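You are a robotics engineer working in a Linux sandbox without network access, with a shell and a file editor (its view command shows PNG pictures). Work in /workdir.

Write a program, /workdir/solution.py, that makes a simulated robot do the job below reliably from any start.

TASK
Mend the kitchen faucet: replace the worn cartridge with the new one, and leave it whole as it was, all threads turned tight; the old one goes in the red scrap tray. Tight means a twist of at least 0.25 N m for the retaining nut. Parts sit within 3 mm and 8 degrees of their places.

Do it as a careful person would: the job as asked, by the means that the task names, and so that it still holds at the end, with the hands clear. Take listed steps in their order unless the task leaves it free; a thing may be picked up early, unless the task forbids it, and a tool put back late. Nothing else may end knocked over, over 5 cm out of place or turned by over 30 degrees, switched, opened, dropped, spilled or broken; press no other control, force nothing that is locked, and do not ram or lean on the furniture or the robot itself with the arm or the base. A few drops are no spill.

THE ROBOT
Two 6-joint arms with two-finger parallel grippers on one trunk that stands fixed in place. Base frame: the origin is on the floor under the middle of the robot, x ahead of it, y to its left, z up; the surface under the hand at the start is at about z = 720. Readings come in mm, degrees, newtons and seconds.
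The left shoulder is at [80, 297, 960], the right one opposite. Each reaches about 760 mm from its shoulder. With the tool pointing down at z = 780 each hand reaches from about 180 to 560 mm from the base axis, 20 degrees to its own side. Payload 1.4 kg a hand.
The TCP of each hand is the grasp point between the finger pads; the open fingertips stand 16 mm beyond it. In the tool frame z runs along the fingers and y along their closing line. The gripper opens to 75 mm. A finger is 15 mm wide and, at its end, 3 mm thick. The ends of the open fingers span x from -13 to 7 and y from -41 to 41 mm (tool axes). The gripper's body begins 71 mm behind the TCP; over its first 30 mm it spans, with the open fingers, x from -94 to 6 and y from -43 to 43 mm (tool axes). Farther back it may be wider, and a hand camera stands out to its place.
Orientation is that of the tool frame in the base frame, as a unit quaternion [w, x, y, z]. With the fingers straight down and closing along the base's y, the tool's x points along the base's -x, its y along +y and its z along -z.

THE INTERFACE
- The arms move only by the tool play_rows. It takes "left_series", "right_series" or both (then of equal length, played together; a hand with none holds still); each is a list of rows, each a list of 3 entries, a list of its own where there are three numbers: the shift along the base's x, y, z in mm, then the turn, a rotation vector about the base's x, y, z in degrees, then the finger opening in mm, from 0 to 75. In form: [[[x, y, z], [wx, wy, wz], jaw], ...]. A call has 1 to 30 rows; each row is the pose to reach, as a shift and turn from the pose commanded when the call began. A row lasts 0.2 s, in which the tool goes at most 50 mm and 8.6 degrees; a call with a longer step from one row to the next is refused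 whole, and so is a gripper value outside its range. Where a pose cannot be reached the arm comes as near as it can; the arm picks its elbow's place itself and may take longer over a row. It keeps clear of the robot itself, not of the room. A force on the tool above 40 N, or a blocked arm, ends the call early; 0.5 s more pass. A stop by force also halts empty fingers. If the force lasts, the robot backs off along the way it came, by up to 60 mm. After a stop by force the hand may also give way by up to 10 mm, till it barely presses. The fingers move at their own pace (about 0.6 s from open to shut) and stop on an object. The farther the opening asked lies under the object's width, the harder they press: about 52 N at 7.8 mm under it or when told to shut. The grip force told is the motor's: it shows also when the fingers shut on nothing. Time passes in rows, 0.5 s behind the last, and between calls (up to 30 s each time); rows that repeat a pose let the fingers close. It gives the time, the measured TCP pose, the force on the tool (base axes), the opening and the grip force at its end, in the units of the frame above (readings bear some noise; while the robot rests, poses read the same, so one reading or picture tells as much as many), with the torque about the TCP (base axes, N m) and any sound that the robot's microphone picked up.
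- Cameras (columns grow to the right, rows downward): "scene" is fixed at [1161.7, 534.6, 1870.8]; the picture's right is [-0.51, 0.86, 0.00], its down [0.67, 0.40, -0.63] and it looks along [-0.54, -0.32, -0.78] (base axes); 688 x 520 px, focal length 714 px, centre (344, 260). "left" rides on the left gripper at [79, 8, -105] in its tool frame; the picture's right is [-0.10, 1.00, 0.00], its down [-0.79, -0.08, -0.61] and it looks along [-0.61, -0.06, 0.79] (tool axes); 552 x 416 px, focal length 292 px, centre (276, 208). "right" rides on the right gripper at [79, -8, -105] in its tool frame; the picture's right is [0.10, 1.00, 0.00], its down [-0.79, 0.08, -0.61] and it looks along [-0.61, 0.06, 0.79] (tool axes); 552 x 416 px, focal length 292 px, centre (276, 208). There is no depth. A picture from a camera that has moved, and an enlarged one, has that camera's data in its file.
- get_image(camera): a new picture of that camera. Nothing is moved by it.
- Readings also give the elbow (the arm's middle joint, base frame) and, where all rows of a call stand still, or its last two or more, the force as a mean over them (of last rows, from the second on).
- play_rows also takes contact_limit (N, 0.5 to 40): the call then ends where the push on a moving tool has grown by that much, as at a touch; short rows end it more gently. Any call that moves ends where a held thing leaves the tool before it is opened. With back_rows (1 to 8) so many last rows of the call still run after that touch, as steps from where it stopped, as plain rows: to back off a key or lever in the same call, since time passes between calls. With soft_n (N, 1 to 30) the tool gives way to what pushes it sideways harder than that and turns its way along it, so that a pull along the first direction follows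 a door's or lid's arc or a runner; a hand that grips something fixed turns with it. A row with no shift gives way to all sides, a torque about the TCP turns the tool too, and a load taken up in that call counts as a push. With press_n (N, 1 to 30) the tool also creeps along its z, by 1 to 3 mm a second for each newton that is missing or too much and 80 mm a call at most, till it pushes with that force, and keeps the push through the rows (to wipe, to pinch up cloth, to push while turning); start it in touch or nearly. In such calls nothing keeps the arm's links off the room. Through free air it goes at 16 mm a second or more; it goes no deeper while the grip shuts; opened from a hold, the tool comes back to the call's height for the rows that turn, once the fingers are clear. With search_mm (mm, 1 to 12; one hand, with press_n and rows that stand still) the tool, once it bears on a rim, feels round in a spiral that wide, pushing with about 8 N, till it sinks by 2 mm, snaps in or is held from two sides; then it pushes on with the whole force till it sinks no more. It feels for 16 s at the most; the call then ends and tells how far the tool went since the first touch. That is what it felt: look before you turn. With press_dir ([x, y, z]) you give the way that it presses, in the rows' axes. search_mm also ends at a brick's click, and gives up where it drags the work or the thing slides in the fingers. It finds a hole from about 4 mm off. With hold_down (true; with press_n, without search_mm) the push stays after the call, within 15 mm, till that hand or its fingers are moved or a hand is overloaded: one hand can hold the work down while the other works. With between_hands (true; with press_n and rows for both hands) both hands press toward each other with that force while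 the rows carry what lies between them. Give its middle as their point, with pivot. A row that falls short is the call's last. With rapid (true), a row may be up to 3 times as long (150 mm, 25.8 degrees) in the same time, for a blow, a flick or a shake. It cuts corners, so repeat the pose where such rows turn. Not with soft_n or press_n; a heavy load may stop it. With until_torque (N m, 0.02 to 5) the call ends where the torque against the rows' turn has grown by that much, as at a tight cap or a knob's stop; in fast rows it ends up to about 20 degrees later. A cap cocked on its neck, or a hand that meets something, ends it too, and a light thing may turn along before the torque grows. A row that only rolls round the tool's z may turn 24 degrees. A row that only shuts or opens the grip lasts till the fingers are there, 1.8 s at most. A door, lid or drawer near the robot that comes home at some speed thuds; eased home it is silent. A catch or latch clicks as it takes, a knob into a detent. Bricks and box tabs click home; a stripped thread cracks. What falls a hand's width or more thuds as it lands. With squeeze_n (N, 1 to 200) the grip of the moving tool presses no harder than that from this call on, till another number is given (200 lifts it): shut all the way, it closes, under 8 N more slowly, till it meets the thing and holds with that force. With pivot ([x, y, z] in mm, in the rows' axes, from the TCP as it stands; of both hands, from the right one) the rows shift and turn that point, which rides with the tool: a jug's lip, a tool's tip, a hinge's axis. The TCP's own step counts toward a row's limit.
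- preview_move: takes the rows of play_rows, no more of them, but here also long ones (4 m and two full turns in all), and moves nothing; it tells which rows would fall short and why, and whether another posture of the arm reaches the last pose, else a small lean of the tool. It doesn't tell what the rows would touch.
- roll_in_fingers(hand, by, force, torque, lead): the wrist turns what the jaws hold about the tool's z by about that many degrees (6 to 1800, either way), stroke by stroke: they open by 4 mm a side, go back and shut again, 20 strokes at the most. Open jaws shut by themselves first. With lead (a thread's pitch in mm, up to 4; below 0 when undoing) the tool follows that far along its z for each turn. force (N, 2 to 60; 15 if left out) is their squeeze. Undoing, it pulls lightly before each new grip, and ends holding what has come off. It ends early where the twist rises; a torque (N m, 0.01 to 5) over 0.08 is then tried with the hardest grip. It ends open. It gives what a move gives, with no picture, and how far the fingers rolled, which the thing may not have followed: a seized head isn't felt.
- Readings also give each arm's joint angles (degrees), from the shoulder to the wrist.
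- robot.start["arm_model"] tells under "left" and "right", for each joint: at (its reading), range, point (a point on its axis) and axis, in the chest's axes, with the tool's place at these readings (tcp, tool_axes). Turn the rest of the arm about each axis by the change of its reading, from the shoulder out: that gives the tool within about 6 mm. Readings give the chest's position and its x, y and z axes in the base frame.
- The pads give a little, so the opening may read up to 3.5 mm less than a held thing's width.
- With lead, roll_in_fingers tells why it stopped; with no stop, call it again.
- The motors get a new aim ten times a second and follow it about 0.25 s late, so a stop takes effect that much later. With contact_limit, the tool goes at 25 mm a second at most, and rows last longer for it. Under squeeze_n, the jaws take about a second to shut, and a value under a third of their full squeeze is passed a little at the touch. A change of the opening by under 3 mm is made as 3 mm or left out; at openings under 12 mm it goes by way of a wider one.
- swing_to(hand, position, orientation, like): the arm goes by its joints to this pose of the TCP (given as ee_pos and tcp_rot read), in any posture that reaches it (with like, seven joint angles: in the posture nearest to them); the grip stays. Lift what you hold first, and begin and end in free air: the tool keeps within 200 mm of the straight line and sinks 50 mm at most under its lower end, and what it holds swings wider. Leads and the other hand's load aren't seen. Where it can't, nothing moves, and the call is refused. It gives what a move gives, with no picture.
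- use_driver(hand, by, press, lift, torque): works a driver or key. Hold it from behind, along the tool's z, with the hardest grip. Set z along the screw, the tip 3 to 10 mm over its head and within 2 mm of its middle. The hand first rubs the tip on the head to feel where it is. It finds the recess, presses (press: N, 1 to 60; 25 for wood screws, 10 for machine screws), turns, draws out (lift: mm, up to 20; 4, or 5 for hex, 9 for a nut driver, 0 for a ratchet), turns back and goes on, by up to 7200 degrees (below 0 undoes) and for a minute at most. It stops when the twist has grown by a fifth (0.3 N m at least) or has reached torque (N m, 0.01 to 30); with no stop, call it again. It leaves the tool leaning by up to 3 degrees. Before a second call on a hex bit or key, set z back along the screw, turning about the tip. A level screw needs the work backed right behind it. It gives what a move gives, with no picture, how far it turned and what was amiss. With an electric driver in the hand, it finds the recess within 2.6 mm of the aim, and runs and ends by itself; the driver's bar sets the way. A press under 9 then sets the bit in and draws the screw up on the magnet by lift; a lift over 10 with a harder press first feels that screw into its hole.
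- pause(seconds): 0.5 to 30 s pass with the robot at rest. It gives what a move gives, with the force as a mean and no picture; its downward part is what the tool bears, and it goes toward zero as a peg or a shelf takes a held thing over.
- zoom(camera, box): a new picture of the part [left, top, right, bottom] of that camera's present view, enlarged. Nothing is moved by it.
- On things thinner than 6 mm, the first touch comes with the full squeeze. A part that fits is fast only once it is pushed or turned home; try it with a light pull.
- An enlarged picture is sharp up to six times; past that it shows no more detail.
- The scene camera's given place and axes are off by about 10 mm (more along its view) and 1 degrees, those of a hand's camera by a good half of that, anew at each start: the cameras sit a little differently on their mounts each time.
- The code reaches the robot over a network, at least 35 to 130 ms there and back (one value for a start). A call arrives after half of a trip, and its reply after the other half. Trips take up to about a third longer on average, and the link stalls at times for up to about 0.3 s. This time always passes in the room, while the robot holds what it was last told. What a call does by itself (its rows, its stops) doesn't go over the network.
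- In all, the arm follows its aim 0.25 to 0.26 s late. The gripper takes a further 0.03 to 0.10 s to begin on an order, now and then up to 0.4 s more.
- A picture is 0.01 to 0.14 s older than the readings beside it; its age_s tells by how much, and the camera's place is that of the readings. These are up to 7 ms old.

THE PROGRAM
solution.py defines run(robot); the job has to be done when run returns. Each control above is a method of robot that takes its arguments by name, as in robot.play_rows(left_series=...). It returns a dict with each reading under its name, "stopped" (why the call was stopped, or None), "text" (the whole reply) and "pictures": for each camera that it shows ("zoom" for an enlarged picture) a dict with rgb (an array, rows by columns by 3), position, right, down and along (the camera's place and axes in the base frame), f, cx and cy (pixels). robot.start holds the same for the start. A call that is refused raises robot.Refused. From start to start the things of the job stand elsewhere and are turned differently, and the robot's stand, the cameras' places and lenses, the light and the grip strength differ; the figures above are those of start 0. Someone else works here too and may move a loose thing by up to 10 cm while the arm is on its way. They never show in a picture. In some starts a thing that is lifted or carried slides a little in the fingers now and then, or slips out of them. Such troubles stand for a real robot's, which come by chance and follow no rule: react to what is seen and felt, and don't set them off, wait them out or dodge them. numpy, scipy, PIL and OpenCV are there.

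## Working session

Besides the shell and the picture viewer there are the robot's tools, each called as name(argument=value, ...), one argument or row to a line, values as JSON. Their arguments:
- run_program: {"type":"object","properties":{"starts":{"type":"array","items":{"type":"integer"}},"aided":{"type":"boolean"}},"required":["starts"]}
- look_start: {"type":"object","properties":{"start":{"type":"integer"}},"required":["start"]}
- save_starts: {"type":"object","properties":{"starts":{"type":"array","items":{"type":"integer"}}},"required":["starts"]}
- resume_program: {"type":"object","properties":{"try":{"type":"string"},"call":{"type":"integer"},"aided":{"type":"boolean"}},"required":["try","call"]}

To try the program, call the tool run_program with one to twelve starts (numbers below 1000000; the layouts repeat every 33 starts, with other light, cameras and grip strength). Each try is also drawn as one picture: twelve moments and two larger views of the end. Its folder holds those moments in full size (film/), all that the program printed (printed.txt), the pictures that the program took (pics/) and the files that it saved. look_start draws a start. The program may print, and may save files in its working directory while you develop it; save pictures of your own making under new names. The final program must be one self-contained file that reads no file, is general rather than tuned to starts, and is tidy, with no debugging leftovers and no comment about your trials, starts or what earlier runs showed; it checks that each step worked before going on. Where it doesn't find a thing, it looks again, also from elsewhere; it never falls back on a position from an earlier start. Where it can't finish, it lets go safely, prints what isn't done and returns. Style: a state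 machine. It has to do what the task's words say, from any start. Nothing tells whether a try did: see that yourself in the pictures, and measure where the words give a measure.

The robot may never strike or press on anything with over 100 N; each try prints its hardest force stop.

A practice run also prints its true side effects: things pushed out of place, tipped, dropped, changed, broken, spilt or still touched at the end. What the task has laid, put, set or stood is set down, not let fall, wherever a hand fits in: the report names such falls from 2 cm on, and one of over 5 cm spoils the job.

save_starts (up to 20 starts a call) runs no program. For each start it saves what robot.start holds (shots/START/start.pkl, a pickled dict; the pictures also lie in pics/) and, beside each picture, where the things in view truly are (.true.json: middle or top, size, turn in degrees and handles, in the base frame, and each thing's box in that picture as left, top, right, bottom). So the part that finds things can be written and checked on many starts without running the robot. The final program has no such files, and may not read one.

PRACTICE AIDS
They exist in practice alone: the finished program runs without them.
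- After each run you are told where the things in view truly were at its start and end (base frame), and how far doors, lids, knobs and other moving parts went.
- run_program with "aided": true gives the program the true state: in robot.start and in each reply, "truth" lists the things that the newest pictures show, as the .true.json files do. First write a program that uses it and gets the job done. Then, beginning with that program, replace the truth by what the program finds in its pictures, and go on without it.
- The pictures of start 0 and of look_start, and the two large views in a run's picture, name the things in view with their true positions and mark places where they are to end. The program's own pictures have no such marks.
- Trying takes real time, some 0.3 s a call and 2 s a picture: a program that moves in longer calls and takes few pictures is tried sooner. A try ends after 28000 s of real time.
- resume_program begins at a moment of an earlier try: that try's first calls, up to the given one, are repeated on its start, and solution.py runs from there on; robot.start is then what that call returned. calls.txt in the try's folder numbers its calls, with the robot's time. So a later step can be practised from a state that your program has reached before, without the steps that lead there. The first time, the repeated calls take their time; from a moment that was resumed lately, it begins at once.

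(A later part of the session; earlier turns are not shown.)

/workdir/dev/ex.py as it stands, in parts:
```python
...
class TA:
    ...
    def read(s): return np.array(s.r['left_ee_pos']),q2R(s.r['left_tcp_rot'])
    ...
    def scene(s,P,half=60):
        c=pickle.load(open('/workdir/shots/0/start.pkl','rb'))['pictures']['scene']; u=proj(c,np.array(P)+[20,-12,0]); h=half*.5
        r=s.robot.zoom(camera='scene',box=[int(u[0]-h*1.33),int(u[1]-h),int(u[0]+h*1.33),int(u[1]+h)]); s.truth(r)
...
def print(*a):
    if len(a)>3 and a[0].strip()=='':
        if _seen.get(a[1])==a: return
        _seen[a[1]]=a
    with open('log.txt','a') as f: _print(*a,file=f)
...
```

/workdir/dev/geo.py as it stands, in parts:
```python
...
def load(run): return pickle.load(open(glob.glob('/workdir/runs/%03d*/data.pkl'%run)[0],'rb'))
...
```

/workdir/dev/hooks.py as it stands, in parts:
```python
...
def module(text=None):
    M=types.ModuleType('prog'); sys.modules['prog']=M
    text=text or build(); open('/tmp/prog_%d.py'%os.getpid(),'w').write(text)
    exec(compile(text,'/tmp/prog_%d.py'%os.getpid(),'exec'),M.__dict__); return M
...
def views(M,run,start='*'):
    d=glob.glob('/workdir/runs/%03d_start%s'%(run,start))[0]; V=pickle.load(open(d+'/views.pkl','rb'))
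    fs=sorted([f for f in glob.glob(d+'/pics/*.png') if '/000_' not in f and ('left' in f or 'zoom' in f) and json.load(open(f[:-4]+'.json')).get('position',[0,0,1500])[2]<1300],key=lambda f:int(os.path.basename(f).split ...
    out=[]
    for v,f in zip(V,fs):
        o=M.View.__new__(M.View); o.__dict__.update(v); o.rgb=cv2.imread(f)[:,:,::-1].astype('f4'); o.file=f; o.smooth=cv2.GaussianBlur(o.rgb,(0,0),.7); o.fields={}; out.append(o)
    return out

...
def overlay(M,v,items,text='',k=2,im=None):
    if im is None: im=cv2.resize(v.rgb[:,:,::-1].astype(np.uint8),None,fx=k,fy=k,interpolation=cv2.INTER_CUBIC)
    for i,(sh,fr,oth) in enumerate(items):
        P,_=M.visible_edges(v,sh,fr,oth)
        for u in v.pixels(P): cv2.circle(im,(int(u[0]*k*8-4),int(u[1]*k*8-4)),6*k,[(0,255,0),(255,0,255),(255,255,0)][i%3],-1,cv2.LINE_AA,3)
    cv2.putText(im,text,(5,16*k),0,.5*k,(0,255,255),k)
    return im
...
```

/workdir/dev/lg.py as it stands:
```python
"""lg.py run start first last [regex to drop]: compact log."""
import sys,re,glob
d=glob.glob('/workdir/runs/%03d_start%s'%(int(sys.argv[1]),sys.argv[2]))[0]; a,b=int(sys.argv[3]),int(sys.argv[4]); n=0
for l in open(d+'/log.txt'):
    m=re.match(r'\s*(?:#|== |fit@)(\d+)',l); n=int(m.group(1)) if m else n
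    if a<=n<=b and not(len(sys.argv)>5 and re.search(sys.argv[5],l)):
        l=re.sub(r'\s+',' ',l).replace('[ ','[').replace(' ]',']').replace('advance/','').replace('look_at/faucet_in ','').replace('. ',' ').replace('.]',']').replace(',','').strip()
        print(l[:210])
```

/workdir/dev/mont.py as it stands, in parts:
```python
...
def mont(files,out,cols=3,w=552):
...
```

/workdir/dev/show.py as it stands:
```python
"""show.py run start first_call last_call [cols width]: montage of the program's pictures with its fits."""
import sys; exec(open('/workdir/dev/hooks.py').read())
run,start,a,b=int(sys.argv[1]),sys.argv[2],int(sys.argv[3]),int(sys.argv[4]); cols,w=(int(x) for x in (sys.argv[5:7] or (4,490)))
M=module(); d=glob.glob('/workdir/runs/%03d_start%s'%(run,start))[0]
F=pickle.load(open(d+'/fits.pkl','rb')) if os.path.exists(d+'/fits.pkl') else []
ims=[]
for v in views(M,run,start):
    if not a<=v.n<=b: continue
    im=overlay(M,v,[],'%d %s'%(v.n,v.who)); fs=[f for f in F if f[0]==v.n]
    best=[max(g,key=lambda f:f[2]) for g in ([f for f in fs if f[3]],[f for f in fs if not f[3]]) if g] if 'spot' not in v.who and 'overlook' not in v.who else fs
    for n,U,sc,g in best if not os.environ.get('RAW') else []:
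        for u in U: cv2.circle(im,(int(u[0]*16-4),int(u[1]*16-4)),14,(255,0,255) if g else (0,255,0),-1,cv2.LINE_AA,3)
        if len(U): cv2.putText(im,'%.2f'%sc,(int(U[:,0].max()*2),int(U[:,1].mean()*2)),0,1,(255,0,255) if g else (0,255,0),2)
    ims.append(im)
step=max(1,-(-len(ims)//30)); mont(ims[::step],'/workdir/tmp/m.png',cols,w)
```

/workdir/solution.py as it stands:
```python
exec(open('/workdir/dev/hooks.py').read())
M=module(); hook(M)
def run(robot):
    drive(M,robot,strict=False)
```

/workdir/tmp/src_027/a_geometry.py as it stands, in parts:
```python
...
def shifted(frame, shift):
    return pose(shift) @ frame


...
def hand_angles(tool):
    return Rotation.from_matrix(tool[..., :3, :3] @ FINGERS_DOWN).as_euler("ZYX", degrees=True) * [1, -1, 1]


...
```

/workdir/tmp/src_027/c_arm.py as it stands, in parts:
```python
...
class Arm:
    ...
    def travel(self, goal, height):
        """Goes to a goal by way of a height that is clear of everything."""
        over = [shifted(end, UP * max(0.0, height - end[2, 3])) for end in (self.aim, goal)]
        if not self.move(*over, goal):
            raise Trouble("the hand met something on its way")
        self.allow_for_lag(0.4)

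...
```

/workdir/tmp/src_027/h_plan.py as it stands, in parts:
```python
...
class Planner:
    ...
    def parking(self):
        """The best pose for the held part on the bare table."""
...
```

View /workdir/runs/027_start6/film.png

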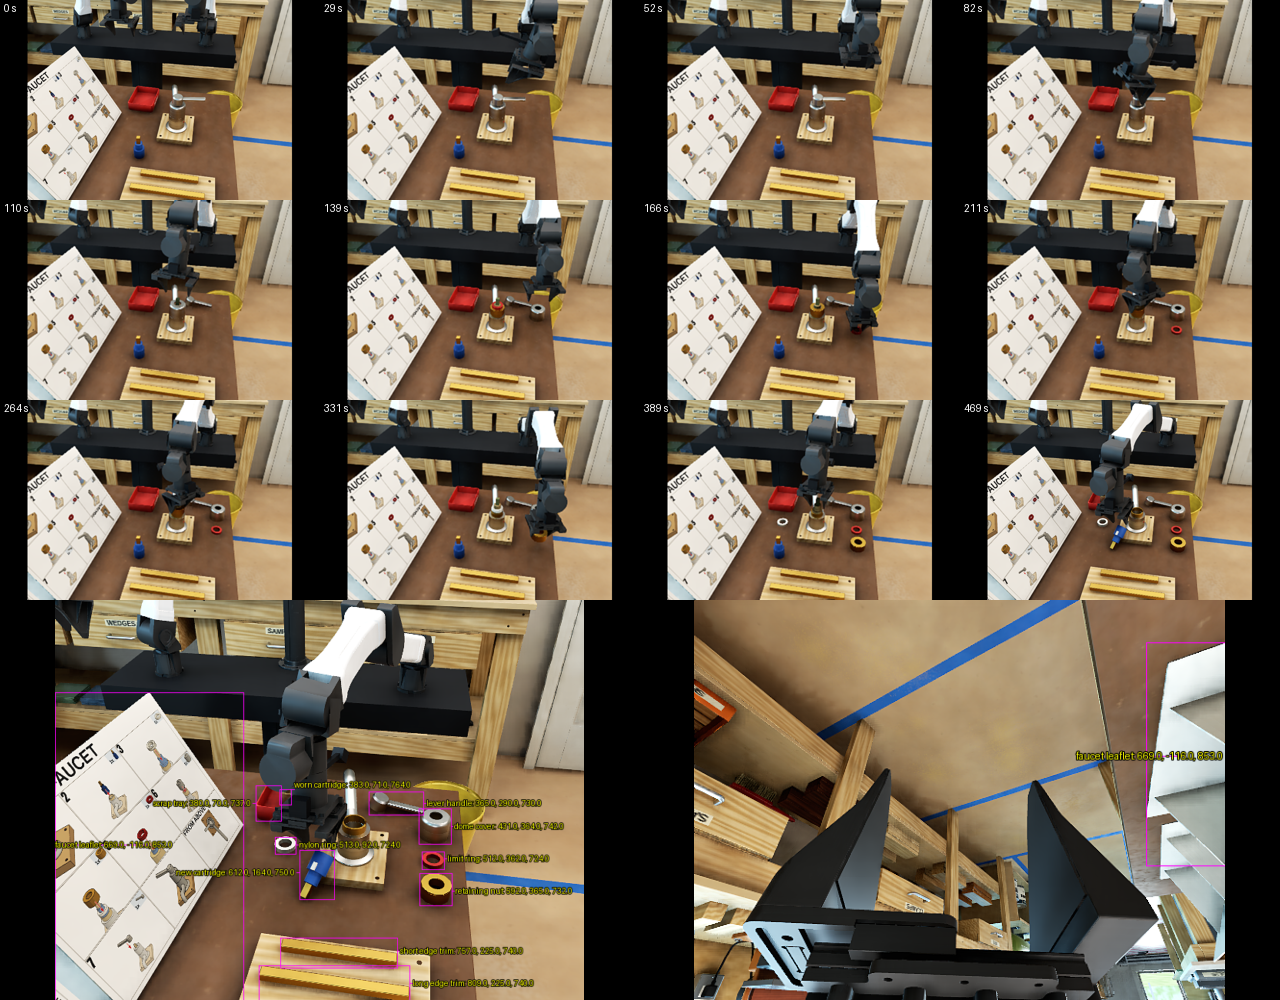

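View /workdir/tmp/m.png

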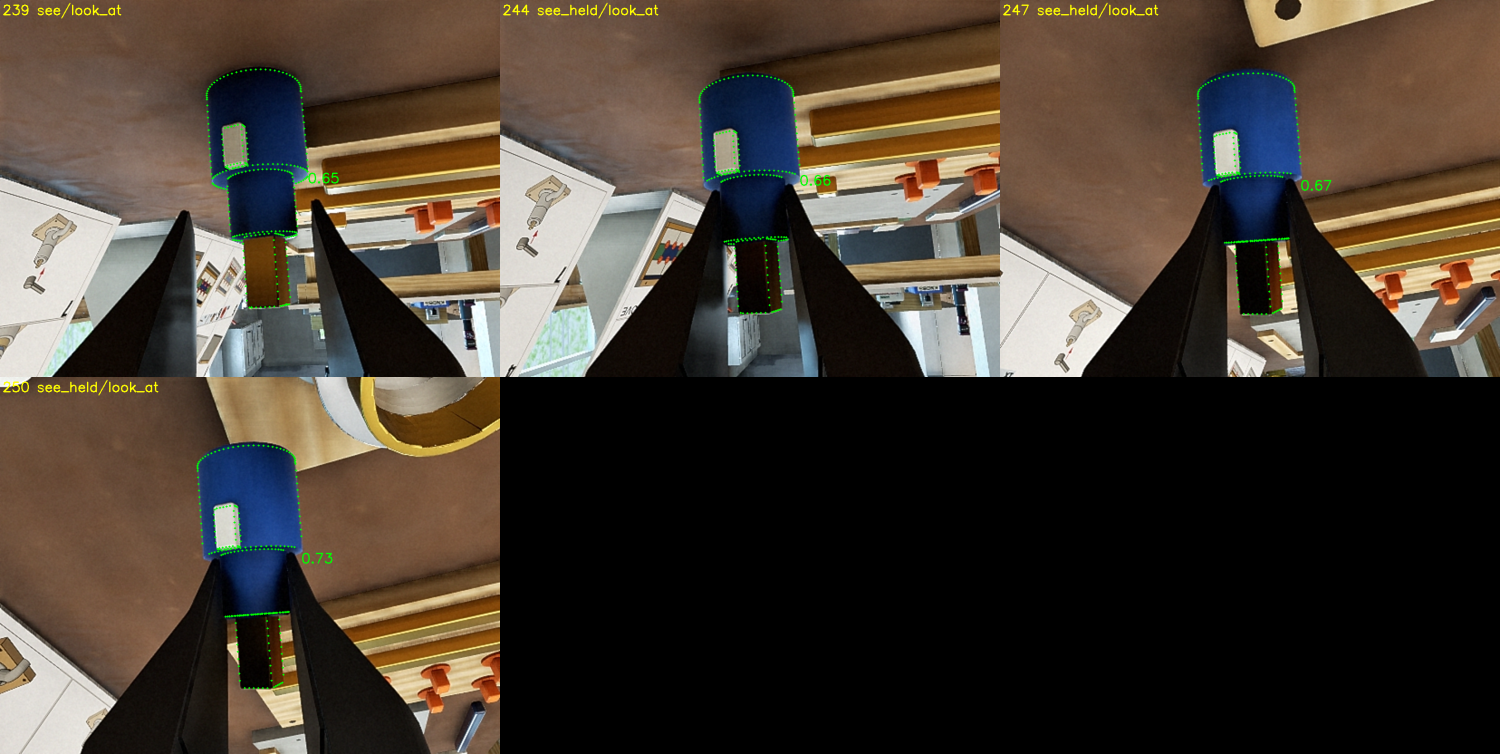

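```bash
cd /workdir; cat > tmp/j.py <<'X'
exec(open('/workdir/dev/hooks.py').read())
V=pickle.load(open('runs/027_start6/views.pkl','rb'))
for v in V[-8:]: print(v['n'],v['joints'],v['tool'][:3,3],v['camera'][:3,3])
M=module()
job=pickle.load(open(sorted(glob.glob('runs/027_start6/job_0245*'))[0],'rb')); print(job.arm.reply['text'])
job=pickle.load(open(sorted(glob.glob('runs/027_start6/job_0244*'))[-1],'rb')); g=job.planner.parking(); print(g, M.hand_angles(g@job.scene.grasp))
class Rb:
    def play_rows(s,left_series,**k):
        for r in left_series: print(np.round(r[0]),np.round(r[1]))
        raise SystemExit
job.arm.robot=Rb(); m=job.arm.model; sv=m.solve
def solve(g):
    j,miss=sv(g); print(np.c_[j,miss,np.array(g)[:,:3,3]]); return j,miss
m.solve=solve; print(m.low,m.high)
job.scene.travel(M.shifted(g,45*M.UP)@job.scene.grasp)
X
python tmp/j.py; ls runs/027_start6/film
```

```text
233 [15.8 37.5 69.6 39.1 91.1 -0.4] [ 37.9  -55.35 199.97] [-77.38 -12.74 247.66]
234 [15.8 37.5 69.6 39.1 91.1 -0.4] [ 37.89 -55.43 199.85] [-77.39 -12.84 247.56]
235 [15.8 37.5 69.6 39.1 91.1 -0.4] [ 37.93 -55.41 200.1 ] [-77.37 -12.84 247.76]
237 [17.1 61.9 53.6 16.  95.2  4.5] [154.82 -94.22 104.64] [ 28.28 -60.46 119.7 ]
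239 [17.7 73.7 41.5 15.6 97.6  6.6] [ 175.53 -102.95   56.36] [ 47.42 -74.83  69.74]
244 [17.5 76.1 32.2 23.6 98.   7.1] [ 179.68 -100.28   73.86] [ 51.41 -74.17  89.5 ]
247 [17.3 75.8 27.1 48.7 97.9  6.6] [105.43 -75.47  65.53] [ -9.93 -52.77 125.18]
250 [17.2 72.3 26.7 62.  97.8  6.5] [ 64.68 -62.38  92.56] [-40.48 -42.59 169.57]
t: 454.2
left_ee_pos: [639.4, 137.5, 798.0]
left_tcp_rot: [0.247, 0.074, 0.966, 0.011]
left_ft_force: [0.2, 0.5, -1.3]
left_moment: [-0.03, 0.05, 0.0]
left_finger_gap: 23.0
left_gripper_force: 55.1
left_joint angles: [17.2, 76.3, 0.0, 25.7, 50.3, 97.4, 6.7]
left_elbow: [323.9, 217.8, 1023.1]
right_ee_pos: [241.2, -402.0, 1020.9]
right_tcp_rot: [0.124, 0.3, 0.945, -0.038]
right_ft_force: [0.2, 0.6, 0.3]
right_moment: [-0.01, 0.03, -0.02]
right_finger_gap: 75.0
right_gripper_force: 0.1
right_joint angles: [-29.4, -17.2, 0.0, 109.0, 73.4, 91.4, 5.7]
right_elbow: [9.0, -271.0, 1211.8]
left joints allow a turn about the tool's z of: [120.0, -110.0]
chest position: [0.1, -0.0, 960.1]
chest axes: [[1.0, 0.0, -0.0001], [0.0, 1.0, 0.0], [0.0001, 0.0, 1.0]]
stops so far: 1, the hardest at 40 N
stopped in row 8 (left hand): the force on the tool passed its limit at 40 N (the readings are from after the stop); the commanded pose is now the measured one
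[[  -0.34   -0.94    0.     64.  ]
 [   0.94   -0.34    0.   -112.  ]
 [   0.      0.      1.     -2.  ]
 [   0.      0.      0.      1.  ]] [-90.04  44.38  -0.19]
[-146.  -86.   21.  -86.    4. -116.] [171. 116. 173.  86. 176. 116.]
[[  17.39   75.88   24.99   31.03   97.86    6.98    0.    179.65  -99.41  107.28]
 [  17.38   74.43   21.     35.84   97.82    6.91    2.98  179.65  -99.41  139.5 ]
 [  17.37   71.17   21.     38.03   97.77    6.79    8.01  179.65  -99.41  171.72]
 [  17.37   76.7    21.     52.94   97.85    6.78   19.02  179.65  -99.41  203.95]
 [  16.62   67.45   21.     41.55   92.13    0.95    7.03  169.16  -99.68  203.95]
 [  15.83   66.95   21.     43.47   86.41   -4.96    1.35  158.66  -99.94  203.95]
 [  15.03   61.7    31.01   39.82   80.7   -11.06    0.    148.16 -100.21  203.95]
 [  14.24   58.55   36.8    38.62   75.13  -17.35    0.    137.67 -100.48  203.95]
 [  13.49   57.09   39.2    39.83   69.76  -23.97    0.    127.17 -100.74  203.95]
 [  12.82   56.84   39.19   42.99   64.71  -31.02    0.    116.68 -101.01  203.95]
 [  12.23   57.78   36.82   48.13   60.09  -38.6     0.    106.18 -101.28  203.95]
 [  11.75   60.36   31.19   55.71   56.    -46.81    0.     95.68 -101.54  203.95]
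 [  11.4    65.27   21.     66.12   52.57  -55.53    0.98   85.19 -101.81  203.95]
 [  11.21   65.22   21.     70.9    49.93  -64.23    5.7    74.69 -102.08  203.95]
 [  11.17   65.21   21.     75.94   48.07  -73.17   11.12   64.19 -102.34  203.95]
 [  11.15   68.13   21.     74.76   48.1   -74.15    5.55   64.19 -102.34  176.65]
 [  11.13   71.09   21.     73.29   48.09  -74.99    0.79   64.19 -102.34  149.35]
 [  11.12   68.56   32.24   64.82   48.09  -75.13    0.     64.19 -102.34  122.05]
 [  11.12   68.45   38.66   58.51   48.09  -75.13    0.     64.19 -102.34   94.75]
 [  11.12   68.45   38.66   58.51   48.09  -75.13    0.     64.19 -102.34   94.75]]
[ 0. -0. 32.] [ 0. -0.  0.]
[-1.  1. 64.] [-0. -1. -0.]
[-5.  2. 96.] [-0. -2. -0.]
[-25.   8.  65.] [ 2.  5. -0.]
[-46.  15.  35.] [ 4. 11. -0.]
[-66.  21.   5.] [ 6. 18. -0.]
[-49.  15.  46.] [ 4. 11. -3.]
[-32.   8.  86.] [ 2.  5. -5.]
[-14.   1. 127.] [ 0. -2. -7.]
[-21.   0. 128.] [  1.  -0. -15.]
[-31.  -0. 127.] [  2.  -0. -22.]
[-41.  -0. 127.] [  3.  -0. -30.]
[-51.  -0. 126.] [  3.  -0. -37.]
[-62.  -0. 124.] [  4.  -0. -45.]
[-72.  -0. 123.] [  5.  -0. -52.]
[-82.  -1. 122.] [  5.  -0. -60.]
[-93.  -1. 120.] [  6.  -0. -68.]
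[-106.   -1.  118.] [  7.  -1. -75.]
[-120.   -1.  115.] [  8.  -2. -81.]
[-117.   -1.   89.] [  7.  -1. -82.]
[-114.   -1.   62.] [  7.  -0. -83.]
[-114.   -1.   35.] [  7.   0. -83.]
[-114.   -1.    8.] [  7.   0. -83.]
[-114.   -1.    8.] [  7.   0. -83.]
00_0s.png
01_29s.png
02_52s.png
03_82s.png
04_110s.png
05_139s.png
06_166s.png
07_211s.png
08_264s.png
09_331s.png
10_389s.png
11_469s.png
```

```bash
cd /workdir; python dev/lg.py 27 3 424 453 'group' | cut -c1-190; python dev/lg.py 27 3 36 46 'group' | cut -c1-190; python dev/show.py 27 3 426 446 4 450
```

```text
#424 834s release/let_go p [-2.1 0.7 106.3] [-9.6 16.2 -0.1] e [-0.5 0.3 2.4] F [-5.1 -0.3 10.2] Mz 0.07 gap 54.9
#425 835s let_go/grip p [-2.9 0.6 101.4] [-9.7 15.9 0] e [-1.2 0.2 -2.5] F [-0.3 0.3 1.1] Mz 0.01 gap 75.0
#426 837s release p [-9.4 1.7 152.3] [-9.7 16 0] e [0.7 -0.3 -7.3] F [0.0 0.3 -0.2] Mz 0.02 gap 75.0
== 426 CHECK dome [cpu 88]
fit@427 find/see [-0.38 0.15 73.6] [100.4 0.1 0.2] score 0.77 n 202
== 427 NEXT_STEP dome [cpu 89]
== 427 TAKE lever [cpu 89]
#428 841s take p [0.9 -163.6 72.5] [-50.2 31.2 -12.3] e [2.1 1.3 -3.9] F [0.1 0.7 0.5] Mz 0.0 gap 56.0 heard: thud
fit@429 take/see [10.87 -196.02 7.64] [92.1 18.7 0] score 0.08 n 213
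!! TROUBLE Trouble('the lever is not where it was')
== 429 RECOVER lever [cpu 89]
#430 843s recover/grip p [0.8 -163.5 72.3] [-50.2 31.1 -12.3] e [1.2 0.9 -2.5] F [1.0 0.1 0.3] Mz -0.01 gap 56.0
#431 844s recover p [0.2 -144.3 119.1] [-50.2 31.2 -12.3] e [1.6 0.8 -6.7] F [0.2 -0.8 -0.4] Mz -0.02 gap 56.0
== 431 CHECK lever [cpu 89]
fit@432 find/see [14.46 -197.3 8.51] [81.1 18.8 -0] score 0.09 n 221
#433 847s find/overlook p [-62.7 -147.3 191.4] [-30.7 10.6 -0.3] e [0.9 -1.6 -1.5] F [-0.5 -0.2 -0.7] Mz -0.01 gap 56.0
fit@435 find/see [17.9 -188.71 7.78] [83.3 18.7 -0] score 0.05 n 244
#436 850s spotted/overlook p [-31.8 -113.2 187.4] [-25.2 19.4 -0] e [-2.5 1.4 -4] F [1.9 -0.6 0.2] Mz -0.02 gap 56.0
fit@438 spotted/identify [83.07 -191.67 5.43] [120.5 18.5 0.1] score 0.39 n 249
fit@438 spotted/identify [82.23 -191.55 4.54] [120.4 18.1 -0] score 0.47 n 250
fit@438 spotted/identify [84.13 -189.3 3.51] [118.6 16.2 -8.5] score 0.50 n 253
fit@438 spotted/identify [68.08 -180.25 17.76] [60.8 -7.3 89.7] score 0.37 n 212
fit@438 spotted/identify [68.94 -179.86 17.23] [57.8 -7.3 89.6] score 0.37 n 209
fit@438 spotted/identify [68.03 -179.73 17.24] [57.3 -0.1 86.4] score 0.35 n 218
fit@438 spotted/identify [85.51 -191.11 18.35] [58.8 -7.1 -90] score 0.22 n 229
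fit@438 spotted/identify [86.78 -191.35 18.53] [55 -7 -90.2] score 0.28 n 229
fit@438 spotted/identify [87.69 -191.92 19.61] [55.3 3.7 -100.5] score 0.31 n 226
fit@438 spotted/identify [79.93 -187.06 27.44] [119.6 -3.6 180] score 0.81 n 229
fit@438 spotted/identify [79.71 -186.91 27.7] [119.5 -3.5 -180] score 0.80 n 229
fit@439 spotted/see [79.76 -186.95 27.64] [119.6 -3.5 -180] score 0.81 n 229
== 439 TAKE lever [cpu 99]
!! TROUBLE Trouble('the hand cannot get at the lever')
== 439 RECOVER lever [cpu 99]
#440 860s recover/grip p [-32 -113.2 187.5] [-25.2 19.4 -0] e [-1.7 0.8 -2.3] F [0.6 -0.6 -0.1] Mz -0.01 gap 56.0
#441 862s recover p [-38.3 -111.1 241.7] [-25.3 19.9 -0] e [1.7 -1.8 -3.1] F [-0.9 0.6 0.1] Mz -0.04 gap 56.0
== 441 CHECK lever [cpu 99]
fit@442 find/see [79.93 -186.84 28.09] [119.7 -3.5 180] score 0.80 n 225
== 442 TAKE lever [cpu 99]
!! TROUBLE Trouble('the hand cannot get at the lever')
== 442 RECOVER lever [cpu 99]
#443 864s recover/grip p [-37.9 -110.5 241.7] [-25.2 19.8 0.1] e [2.1 -1.2 -3.1] F [1.7 -1.2 0.8] Mz -0.01 gap 56.0
#444 865s recover p [-47.1 -106.5 298.6] [-25.1 20.2 0] e [2.6 -1.8 -1.3] F [-2.6 1.3 -0.6] Mz 0.0 gap 56.0
== 444 CHECK lever [cpu 99]
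fit@445 find/see [79.07 -186.52 28.1] [119.7 -3.5 -179.9] score 0.80 n 224
== 445 TAKE lever [cpu 100]
!! TROUBLE Trouble('the hand cannot get at the lever')
== 445 RECOVER lever [cpu 100]
#446 867s recover/grip p [-47.1 -106.5 298.6] [-25.1 20.2 0] e [2.6 -1.8 -1.2] F [-1.4 1.8 -0.3] Mz -0.01 gap 56.0
!! TROUBLE Trouble('a place is out of reach')
== 446 RECOVER lever [cpu 100]
#447 869s recover/grip p [-47.1 -106.5 298.6] [-25.1 20.2 0] e [2.6 -1.8 -1.2] F [-1.8 -0.3 -1.2] Mz -0.01 gap 56.0
!! TROUBLE Trouble('a place is out of reach')
== 447 RECOVER lever [cpu 100]
#448 870s recover/grip p [-47 -106.5 298.6] [-25.1 20.2 0] e [2.7 -1.8 -1.2] F [-0.9 0.6 -1.0] Mz -0.03 gap 56.0
!! TROUBLE Trouble('a place is out of reach')
== 448 RECOVER lever [cpu 100]
#449 871s recover/grip p [-47 -106.5 298.6] [-25.1 20.3 0] e [2.7 -1.8 -1.2] F [-1.2 1.8 -0.2] Mz 0.03 gap 56.0
!! TROUBLE Trouble('a place is out of reach')
== 449 RECOVER lever [cpu 100]
#450 873s recover/grip p [-47 -106.6 298.6] [-25.1 20.3 0] e [2.7 -1.9 -1.2] F [-1.3 1.7 -1.0] Mz 0.02 gap 56.0
!! TROUBLE Trouble('a place is out of reach')
== 450 RECOVER lever [cpu 100]
#451 874s recover/grip p [-47 -106.6 298.6] [-25.1 20.3 0] e [2.7 -1.9 -1.2] F [-1.0 0.3 -0.1] Mz 0.0 gap 56.0
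!! TROUBLE Trouble('a place is out of reach')
== 451 GIVE_UP lever [cpu 100]
#452 876s give_up/grip p [-48.4 -105.6 296.2] [-25.2 20 0.1] e [1.3 -0.9 -3.7] F [1.6 -0.7 -0.3] Mz 0.0 gap 75.0
#453 877s give_up p [-48.2 -105.6 298.7] [-25.2 20.1 0] e [1.4 -1 -1.2] F [-3.1 2.1 -1.5] Mz 0.03 gap 75.0
fit@36 spotted/identify [171.78 -142.3 -0.14] [42.3 0.1 0.1] score 0.67 n 284
fit@36 spotted/identify [171.11 -142.03 0.45] [46.4 0.1 0] score 0.71 n 285
fit@36 spotted/identify [151.08 -131.09 20.63] [97 90 122.4] score 0.29 n 159
fit@36 spotted/identify [151.16 -132.73 20.83] [-36.8 89.9 -14.5] score 0.37 n 159
fit@36 spotted/identify [156.31 -135.35 14.13] [-26 75.8 -4.1] score 0.39 n 168
fit@37 spotted/see [170.84 -142.05 0.64] [46.9 0 -0] score 0.71 n 285
fit@37 see/cartridge_turn [170.71 -142.02 0.75] [55.5 0.1 -0] score 0.78 n 292
== 37 NEXT_STEP [cpu 19]
== 37 TAKE lever [cpu 19]
#38 71s take p [-6.4 13.2 199.7] [-54.1 20.3 0.2] e [1.5 1.9 2.5] F [-1.5 0.1 -0.9] Mz 0.01 gap 56.0
fit@39 take/see [0.95 -2.04 119.5] [91.6 2.2 0.7] score 0.76 n 209
#40 76s take p [-3.1 4.2 144.8] [-53 21.2 -1.9] e [-1.1 0.8 -0.4] F [1.7 -0.3 0.0] Mz -0.02 gap 56.0
fit@41 take/see [0.91 -2.31 120.54] [91.2 2.8 0.7] score 0.64 n 231
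#42 80s take/settle p [-1.9 3 143.4] [-53.1 21.5 -2.2] e [-0.3 0.2 0.5] F [-0.7 -0.1 -0.4] Mz -0.02 gap 56.0
#43 81s grip/grip p [-0.5 3.5 143] [-53 21.8 -2.1] e [1.2 0.7 0.1] F [-1.9 0.2 -0.7] Mz -0.02 gap 35.0
== 43 LIFT lever [cpu 24]
#44 84s lift p [-0.6 3.2 171.2] [-53 21.3 -2.6] e [1.1 0.5 -3] F [0.3 0.3 -1.9] Mz -0.02 gap 35.0
fit@45 lift/see_held [-0.34 -0.61 149.05] [91.1 2.1 1] score 0.64 n 202
== 45 PUT_ASIDE lever [cpu 25]
#46 88s put_aside p [-2.1 -180.9 69.6] [-49.3 33.9 -12.9] e [-0.9 2.4 -0.8] F [0.2 0.5 -1.5] Mz -0.01 gap 35.0
```

View /workdir/tmp/m.png

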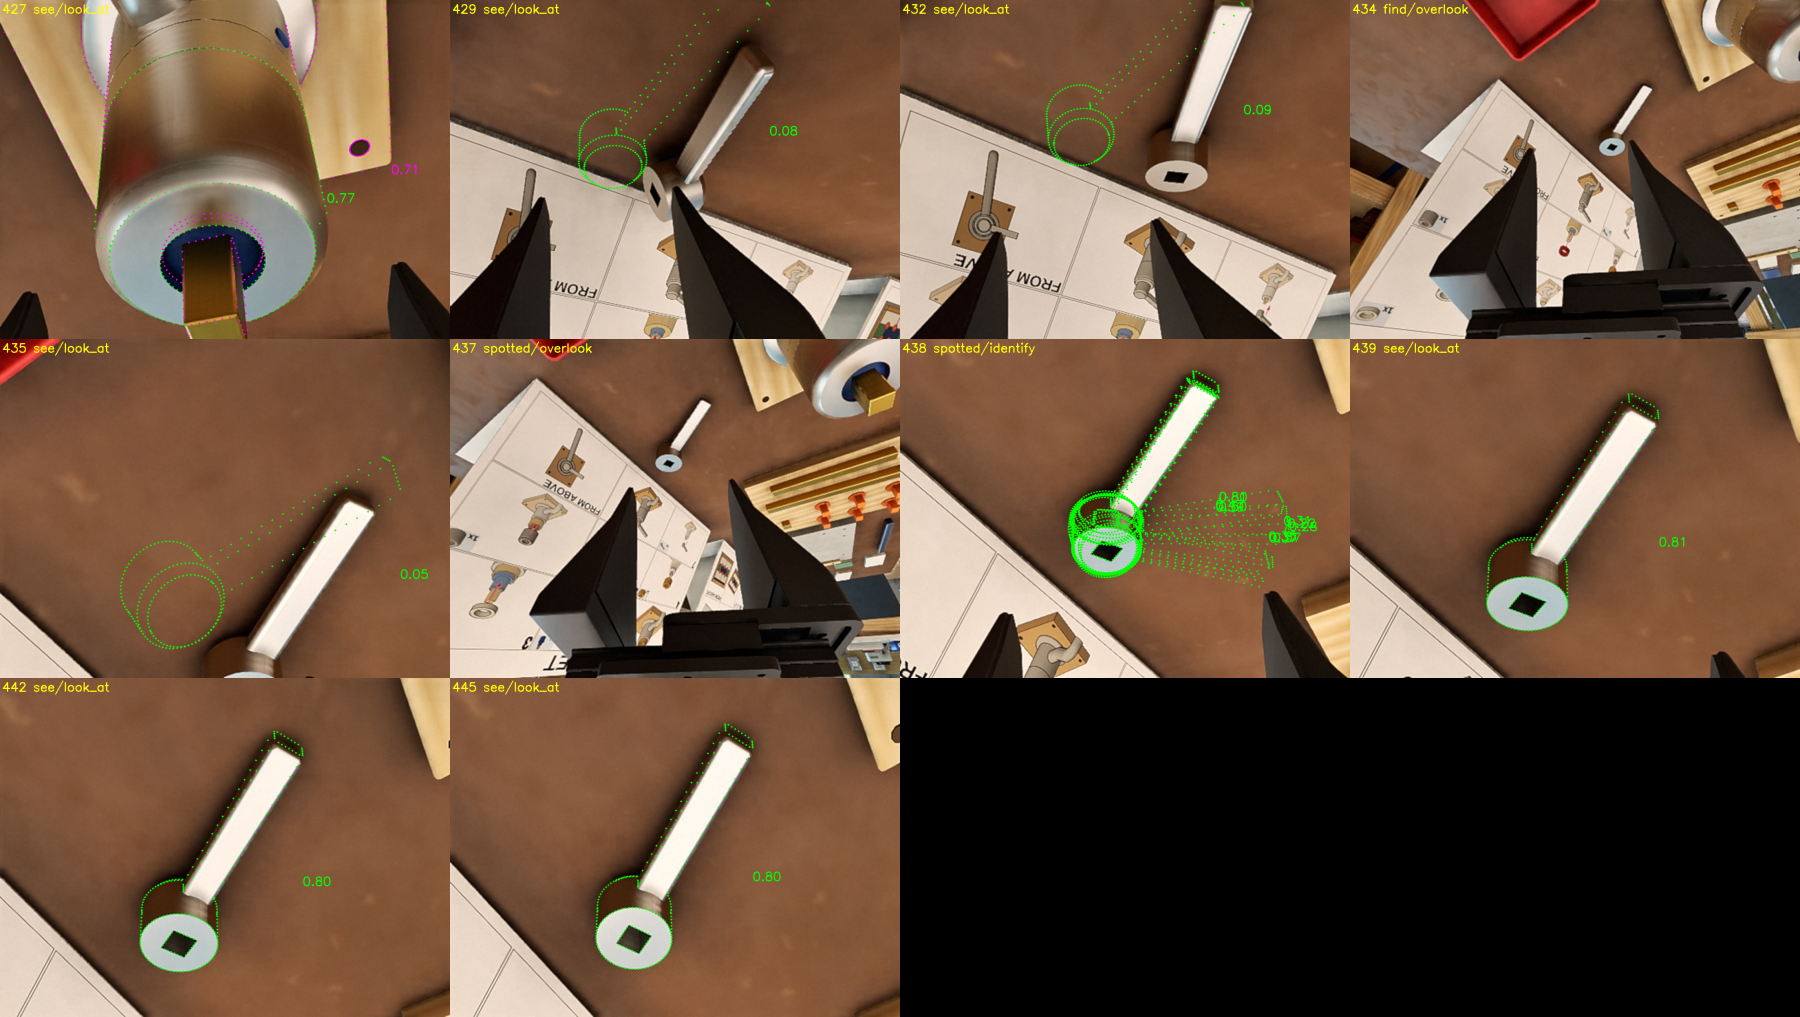

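```bash
cd /workdir; python dev/lg.py 27 16 0 16 | cut -c1-150 | head -24;  python dev/lg.py 27 16 218 228 group | cut -c1-150; python dev/lg.py 27 17 55 63 | cut -c1-150; python dev/lg.py 27 6 170 178 | cut -c1-150
cat > dev/pick.py <<'X'
"""pick.py cols width run:start:call ...: montage of chosen pictures with fits."""
import sys; exec(open('/workdir/dev/hooks.py').read())
M=module(); ims=[]; cache={}
for a in sys.argv[3:]:
    run,start,n=a.split(':'); run=int(run); n=int(n)
    d=glob.glob('/workdir/runs/%03d_start%s'%(run,start))[0]
    if d not in cache: cache[d]=views(M,run,start),pickle.load(open(d+'/fits.pkl','rb'))
    V,F=cache[d]; v=min(V,key=lambda v:abs(v.n-n))
    im=overlay(M,v,[],'%s:%d %s'%(start,v.n,v.who)); fs=[f for f in F if f[0]==v.n]
    best=[max(g,key=lambda f:f[2]) for g in ([f for f in fs if f[3]],[f for f in fs if not f[3]]) if g]
    for n,U,sc,g in best if not os.environ.get('RAW') else []:
        for u in U: cv2.circle(im,(int(u[0]*16-4),int(u[1]*16-4)),14,(255,0,255) if g else (0,255,0),-1,cv2.LINE_AA,3)
        if len(U): cv2.putText(im,'%.2f'%sc,(int(U[:,0].max()*2),int(U[:,1].mean()*2)),0,1,(255,0,255) if g else (0,255,0),2)
    ims.append(im)
mont(ims,'/workdir/tmp/m.png',int(sys.argv[1]),int(sys.argv[2]))
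X
python dev/pick.py 4 450 27:16:3 27:16:5 27:16:7 27:16:9 27:16:15 27:17:58 27:17:61 27:6:173 27:6:176 27:13:241 27:14:241 27:16:221
```

```text
== 0 PARK_RIGHT_ARM [cpu 0]
== 1 CALIBRATE [cpu 0]
#2 4s calibrate/find_faucet p [398.7 140.2 251.2] [-9.6 3.9 -0.1] e [-1.3 0.2 1.2] F [0.7 -0.8 0.9] Mz 0.04 gap 75.1
#4 7s calibrate/find_faucet p [399.9 140.7 249.6] [-49.8 9.7 0.3] e [-0.1 0.7 -0.4] F [-1.5 0.1 -0.3] Mz -0.02 gap 75.1
#6 9s calibrate/find_faucet p [349.9 0.9 249.9] [-30.4 10.4 -0.4] e [-0.1 0.9 -0.1] F [-0.4 0.6 -0.1] Mz -0.02 gap 75.1
#8 12s calibrate/find_faucet p [378.8 298.3 249.3] [0.3 9.9 0.4] e [-1.2 -1.7 -0.7] F [0.0 0.1 0.3] Mz -0.02 gap 75.1
#10 14s calibrate/find_faucet p [450.5 141.2 249.5] [-10.3 24.8 -0.2] e [0.5 1.2 -0.5] F [-0.4 0.1 0.4] Mz -0.03 gap 75.1
#12 17s calibrate/find_faucet p [301.4 139.3 250.8] [-20 -5 0.2] e [1.4 -0.7 0.8] F [0.4 -0.4 0.8] Mz 0.02 gap 75.1
!! TROUBLE Trouble('the faucet is nowhere to be seen')
== 13 RECOVER [cpu 1]
== 13 CALIBRATE [cpu 1]
#14 19s calibrate/find_faucet p [399.7 139.1 251.5] [-10.4 3.9 -0.1] e [-0.3 -0.9 1.5] F [-1.1 0.1 0.0] Mz -0.02 gap 75.1
#16 21s calibrate/calibrate p [-138.4 63.6 189.1] [-22.6 34.9 -0] e [-0.3 0.7 -0.5] F [1.3 -0.6 0.0] Mz -0.01 gap 75.1
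#218 395s set_down/press p [-150.8 -153.8 58.1] [-71.4 16.1 -0.4] e [0.7 -0.7 -5.3] F [-0.6 1.5 3.9] Mz -0.03 gap 22.9
== 218 RELEASE worn cartridge [cpu 49]
#219 396s release/let_go p [-150.4 -154.3 59.2] [-71.3 16.1 -0.4] e [1.1 -1.2 1.1] F [0.2 0.5 -0.8] Mz 0.0 gap 22.9
#220 397s let_go/grip p [-150.3 -154.2 59.3] [-71.2 16.1 -0.4] e [1.2 -1.1 1.2] F [-0.3 -0.5 -0.5] Mz 0.02 gap 44.1
#221 399s release p [-151.9 -145 113.5] [-70.8 16.1 -0.6] e [2.1 -0.5 -0.3] F [0.8 0.0 -1.5] Mz -0.01 gap 44.1
== 221 CHECK worn cartridge [cpu 49]
fit@222 find/see [-150.15 -154.65 4.9] [37.9 0.3 -0.2] score 0.81 n 288
fit@222 see/cartridge_turn [-150.17 -154.53 5.26] [38.2 0.4 -0.3] score 0.81 n 287
== 222 NEXT_STEP worn cartridge [cpu 50]
== 222 TAKE new cartridge [cpu 50]
!! TROUBLE Trouble('the hand cannot get at the new cartridge')
== 222 RECOVER new cartridge [cpu 50]
#223 401s recover/grip p [-151.8 -145.1 113.7] [-70.8 16.2 -0.4] e [2.2 -0.6 -0.1] F [0.4 -0.3 -0.5] Mz 0.01 gap 44.1
#224 403s recover p [-154.4 -136.8 169.5] [-70.7 16 -0.4] e [2.2 -0.9 0.1] F [0.6 -0.4 -0.6] Mz 0.02 gap 44.1
== 224 CHECK new cartridge [cpu 50]
fit@225 find/see [195.43 -181.68 -0.06] [113.2 -0.6 0.5] score 0.61 n 29
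#226 406s find/overlook p [6.6 -68 221.5] [-30.2 30 -0.2] e [0.8 -2.1 1] F [-1.2 1.9 -0.7] Mz 0.02 gap 44.1
fit@228 find/see [198.59 -182.14 0.72] [112.1 -0.5 0.3] score 0.85 n 303
fit@228 see/cartridge_turn [198.62 -182.21 0.76] [111.7 -0.3 0.3] score 0.85 n 304
== 228 TAKE new cartridge [cpu 51]
#55 102s release p [114.9 -170.8 77.2] [-50.4 24.7 -11.8] e [2.3 -2.9 0.8] F [-1.8 0.5 0.2] Mz -0.01 gap 55.8
== 55 CHECK lever [cpu 26]
fit@56 find/see [114.05 -193.46 4.86] [92.9 19.2 -0.5] score 0.74 n 219
== 56 NEXT_STEP lever [cpu 27]
== 56 TAKE dome [cpu 27]
#57 106s take p [-5.3 -0.3 165.4] [-20.3 13 -0.1] e [2.2 -3.2 1.6] F [-0.6 -0.4 0.7] Mz -0.03 gap 74.9
fit@58 group [1.07 3.33 1.29] [-0 0.1 0] score 0.14 n 275
fit@58 take/see [-1.78 0.06 71.45] [90 0.5 -1.1] score 0.22 n 200
!! TROUBLE Trouble('the dome is not where it was')
== 58 RECOVER dome [cpu 28]
#59 109s recover/grip p [-6.3 -2.6 163.8] [-20.3 12.6 -0.4] e [0 -1.5 -0.5] F [0.6 0.8 -0.3] Mz -0.01 gap 74.9
#60 110s recover p [-11.6 0.1 218.6] [-20.3 12.8 -0.4] e [1 -1.5 -1.9] F [-0.2 0.2 -0.6] Mz -0.02 gap 74.9
== 60 CHECK dome [cpu 28]
fit@61 group [1.06 -0.66 -0.69] [0 -0 -0.2] score 0.80 n 229
fit@61 find/see [0.33 -0.16 73.53] [90 0.1 0.1] score 0.86 n 209
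== 61 TAKE dome [cpu 29]
#62 113s take p [-10.4 1.4 165.1] [-20 16.1 0] e [-0.4 -2.4 1.5] F [0.7 0.3 1.5] Mz 0.02 gap 74.9
fit@63 group [1.14 0.3 -1.02] [0.1 -0 -0.1] score 0.73 n 225
fit@63 take/see [0.04 -0.05 73.8] [90 -0.1 0.6] score 0.83 n 201
#170 342s release p [54.9 143.5 71.3] [12.4 11.4 -0.4] e [1.6 1.3 -1.7] F [-1.1 -0.1 -0.4] Mz 0.0 gap 69.4
== 170 CHECK nut [cpu 44]
fit@171 find/see [64.7 144.83 -1.53] [9.5 -0.3 -0.1] score 0.73 n 290
== 171 NEXT_STEP nut [cpu 44]
== 171 TAKE nylon ring [cpu 44]
#172 345s take p [-5.8 1.8 170.9] [-9.8 12.1 -0.4] e [2.1 0.4 0.9] F [1.8 -0.9 0.7] Mz 0.0 gap 59.4
fit@173 group [-1.9 -1.24 -1.12] [-0 -0.1 -0.1] score 0.22 n 496
fit@173 take/see [-3.42 -0.58 91.91] [90 -0.1 0.4] score 0.33 n 127
!! TROUBLE Trouble('the nylon ring is not where it was')
== 173 RECOVER nylon ring [cpu 45]
#174 347s recover/grip p [-7.2 2.5 168.8] [-9.7 11.9 -0.1] e [0.3 0.4 -0.6] F [1.4 0.1 0.5] Mz 0.01 gap 59.4
#175 349s recover p [-13.1 3.6 225.1] [-9.7 12.4 -0.1] e [0.9 0.5 -0.5] F [-1.8 0.3 -0.8] Mz 0.0 gap 59.4
== 175 CHECK nylon ring [cpu 45]
fit@176 group [-0.4 -0.97 -0.86] [-0 -0.2 -0.1] score 0.81 n 493
fit@176 find/see [0.91 -0.25 92.66] [90 0.1 -0.2] score 0.89 n 132
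== 176 TAKE nylon ring [cpu 46]
#177 352s take p [-6.9 2.2 170.7] [-9.9 12.5 -0.3] e [0.8 0.8 0.9] F [0.0 0.7 -0.2] Mz 0.03 gap 59.4
fit@178 group [-0.17 -1.55 -1.37] [-0.1 -0.2 -0.1] score 0.76 n 469
fit@178 take/see [0.99 -0.31 92.85] [90 0.3 -0.5] score 0.86 n 130
```

View /workdir/tmp/m.png

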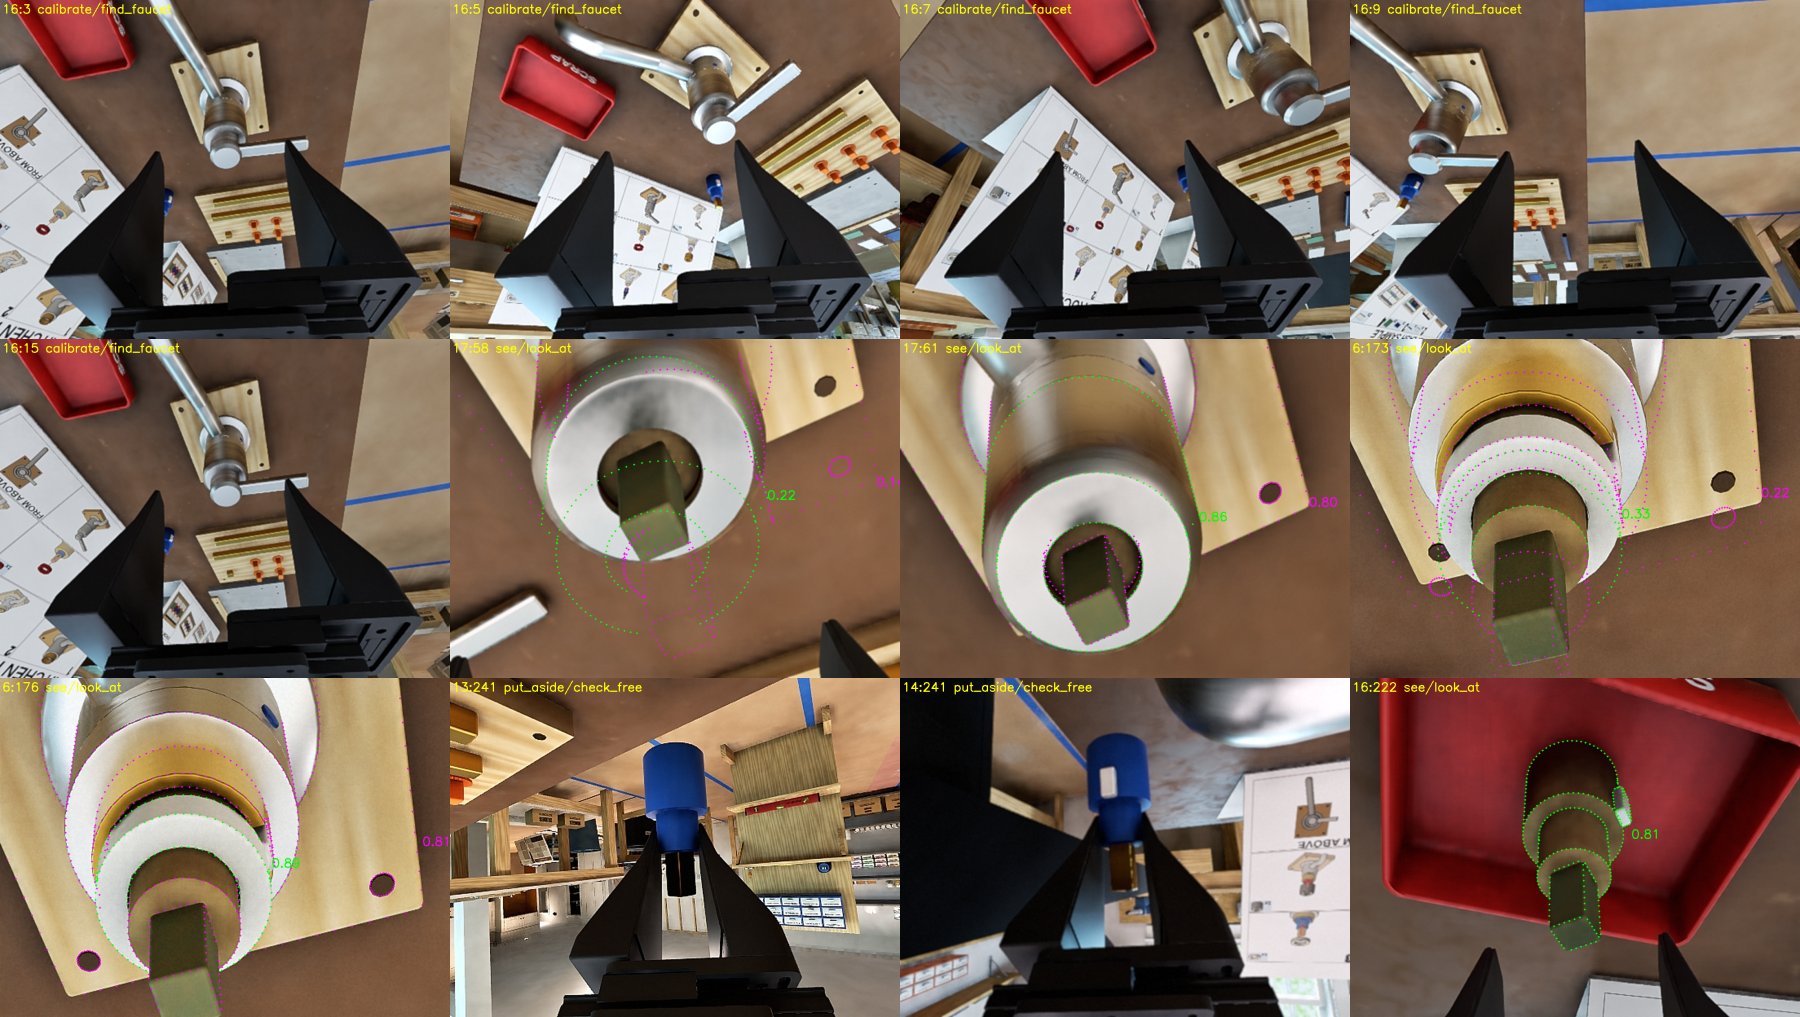

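```bash
cd /workdir; cat > tmp/a.py <<'X'
exec(open('/workdir/dev/hooks.py').read())
M=module()
for s,ns in ((17,(56,58,61,63)),(6,(171,173,176,178))):
    for v in views(M,27,s):
        if v.n in ns:
            j=json.load(open(v.file[:-4]+'.json')); print(s,v.n,{k:j[k] for k in j if k not in('right','down')},v.joints)
import collections
ages=[json.load(open(f)).get('age_s') for f in glob.glob('runs/027_start17/pics/*.json')]; print(sorted(collections.Counter(ages).items(),key=str))
X
python tmp/a.py; sed -n 55,63p runs/027_start17/calls.txt; sed -n 170,178p runs/027_start6/calls.txt; cat runs/027_*/log.txt | grep "group" | awk '{for(i=1;i<=NF;i++) if($i=="score") print $(i+1)}' | sort -n | head -20 | tr '\n' ' '; cat runs/027_*/log.txt | grep -c "group"
```

```text
17 56 {'position': [486.1, 97.2, 857.9], 'along': [0.416, -0.8216, -0.3897], 'f': 399.3, 'cx': 181.7, 'cy': 284.2, 'age_s': 0.105} [ 28.3  70.7  34.9  52.3  68.9 -19.5]
17 58 {'position': [327.4, 205.4, 966.3], 'along': [0.7342, -0.3293, -0.5937], 'f': 862.2, 'cx': 203.7, 'cy': 498.6, 'age_s': 0.097} [20.2 23.2 97.  43.8 89.   1.7]
17 61 {'position': [321.3, 208.5, 1020.2], 'along': [0.734, -0.3282, -0.5946], 'f': 1030.2, 'cx': 187.9, 'cy': 669.8, 'age_s': 0.126} [20.  19.5 89.8 54.9 89.   1.6]
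17 63 {'position': [318.8, 210.5, 960.0], 'along': [0.7683, -0.3332, -0.5464], 'f': 862.2, 'cx': 203.7, 'cy': 495.7, 'age_s': 0.109} [ 19.8  19.3 103.   38.5  89.2   1.7]
6 171 {'position': [484.1, 349.5, 875.8], 'along': [0.7939, 0.1232, -0.5955], 'f': 757.3, 'cx': 285.1, 'cy': 379.0, 'age_s': 0.078} [-6.9 64.7 46.5 53.1 92.3  5.2]
6 173 {'position': [425.1, 241.7, 973.6], 'along': [0.7875, -0.1804, -0.5894], 'f': 1027.4, 'cx': 246.1, 'cy': 545.5, 'age_s': 0.096} [10.3 42.3 65.3 56.1 91.4  0.4]
6 176 {'position': [417.8, 243.0, 1028.2], 'along': [0.7901, -0.1819, -0.5854], 'f': 1227.9, 'cx': 248.7, 'cy': 739.6, 'age_s': 0.078} [10.3 40.5 56.  67.  91.4  0.4]
6 178 {'position': [422.4, 241.8, 972.6], 'along': [0.7908, -0.1862, -0.583], 'f': 1030.2, 'cx': 247.8, 'cy': 542.9, 'age_s': 0.07} [10.4 41.3 67.1 54.8 91.2  0.3]
[(0.093, 2), (0.094, 4), (0.095, 4), (0.096, 1), (0.097, 4), (0.098, 4), (0.099, 4), (0.1, 1), (0.101, 4), (0.102, 1), (0.103, 3), (0.104, 3), (0.105, 5), (0.106, 5), (0.107, 5), (0.108, 2), (0.109, 4), (0.11, 2), (0.111, 6), (0.112, 1), (0.113, 2), (0.114, 1), (0.115, 2), (0.116, 3), (0.117, 5), (0.118, 4), (0.119, 3), (0.12, 4), (0.121, 4), (0.122, 1), (0.123, 3), (0.124, 4), (0.125, 4), (0.126, 3)]
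55 101.9 s play_rows
56 102.0 s zoom
57 106.0 s play_rows
58 106.2 s zoom
59 108.6 s play_rows
60 110.2 s play_rows
61 110.2 s zoom
62 113.0 s play_rows
63 113.0 s zoom
170 342.0 s play_rows
171 342.1 s zoom
172 345.4 s play_rows
173 345.5 s zoom
174 347.4 s play_rows
175 349.1 s play_rows
176 349.1 s zoom
177 351.5 s play_rows
178 351.6 s zoom
0.14 0.22 0.48 0.52 0.54 0.54 0.56 0.56 0.56 0.57 0.58 0.58 0.58 0.59 0.59 0.59 0.59 0.59 0.60 0.60 459
```

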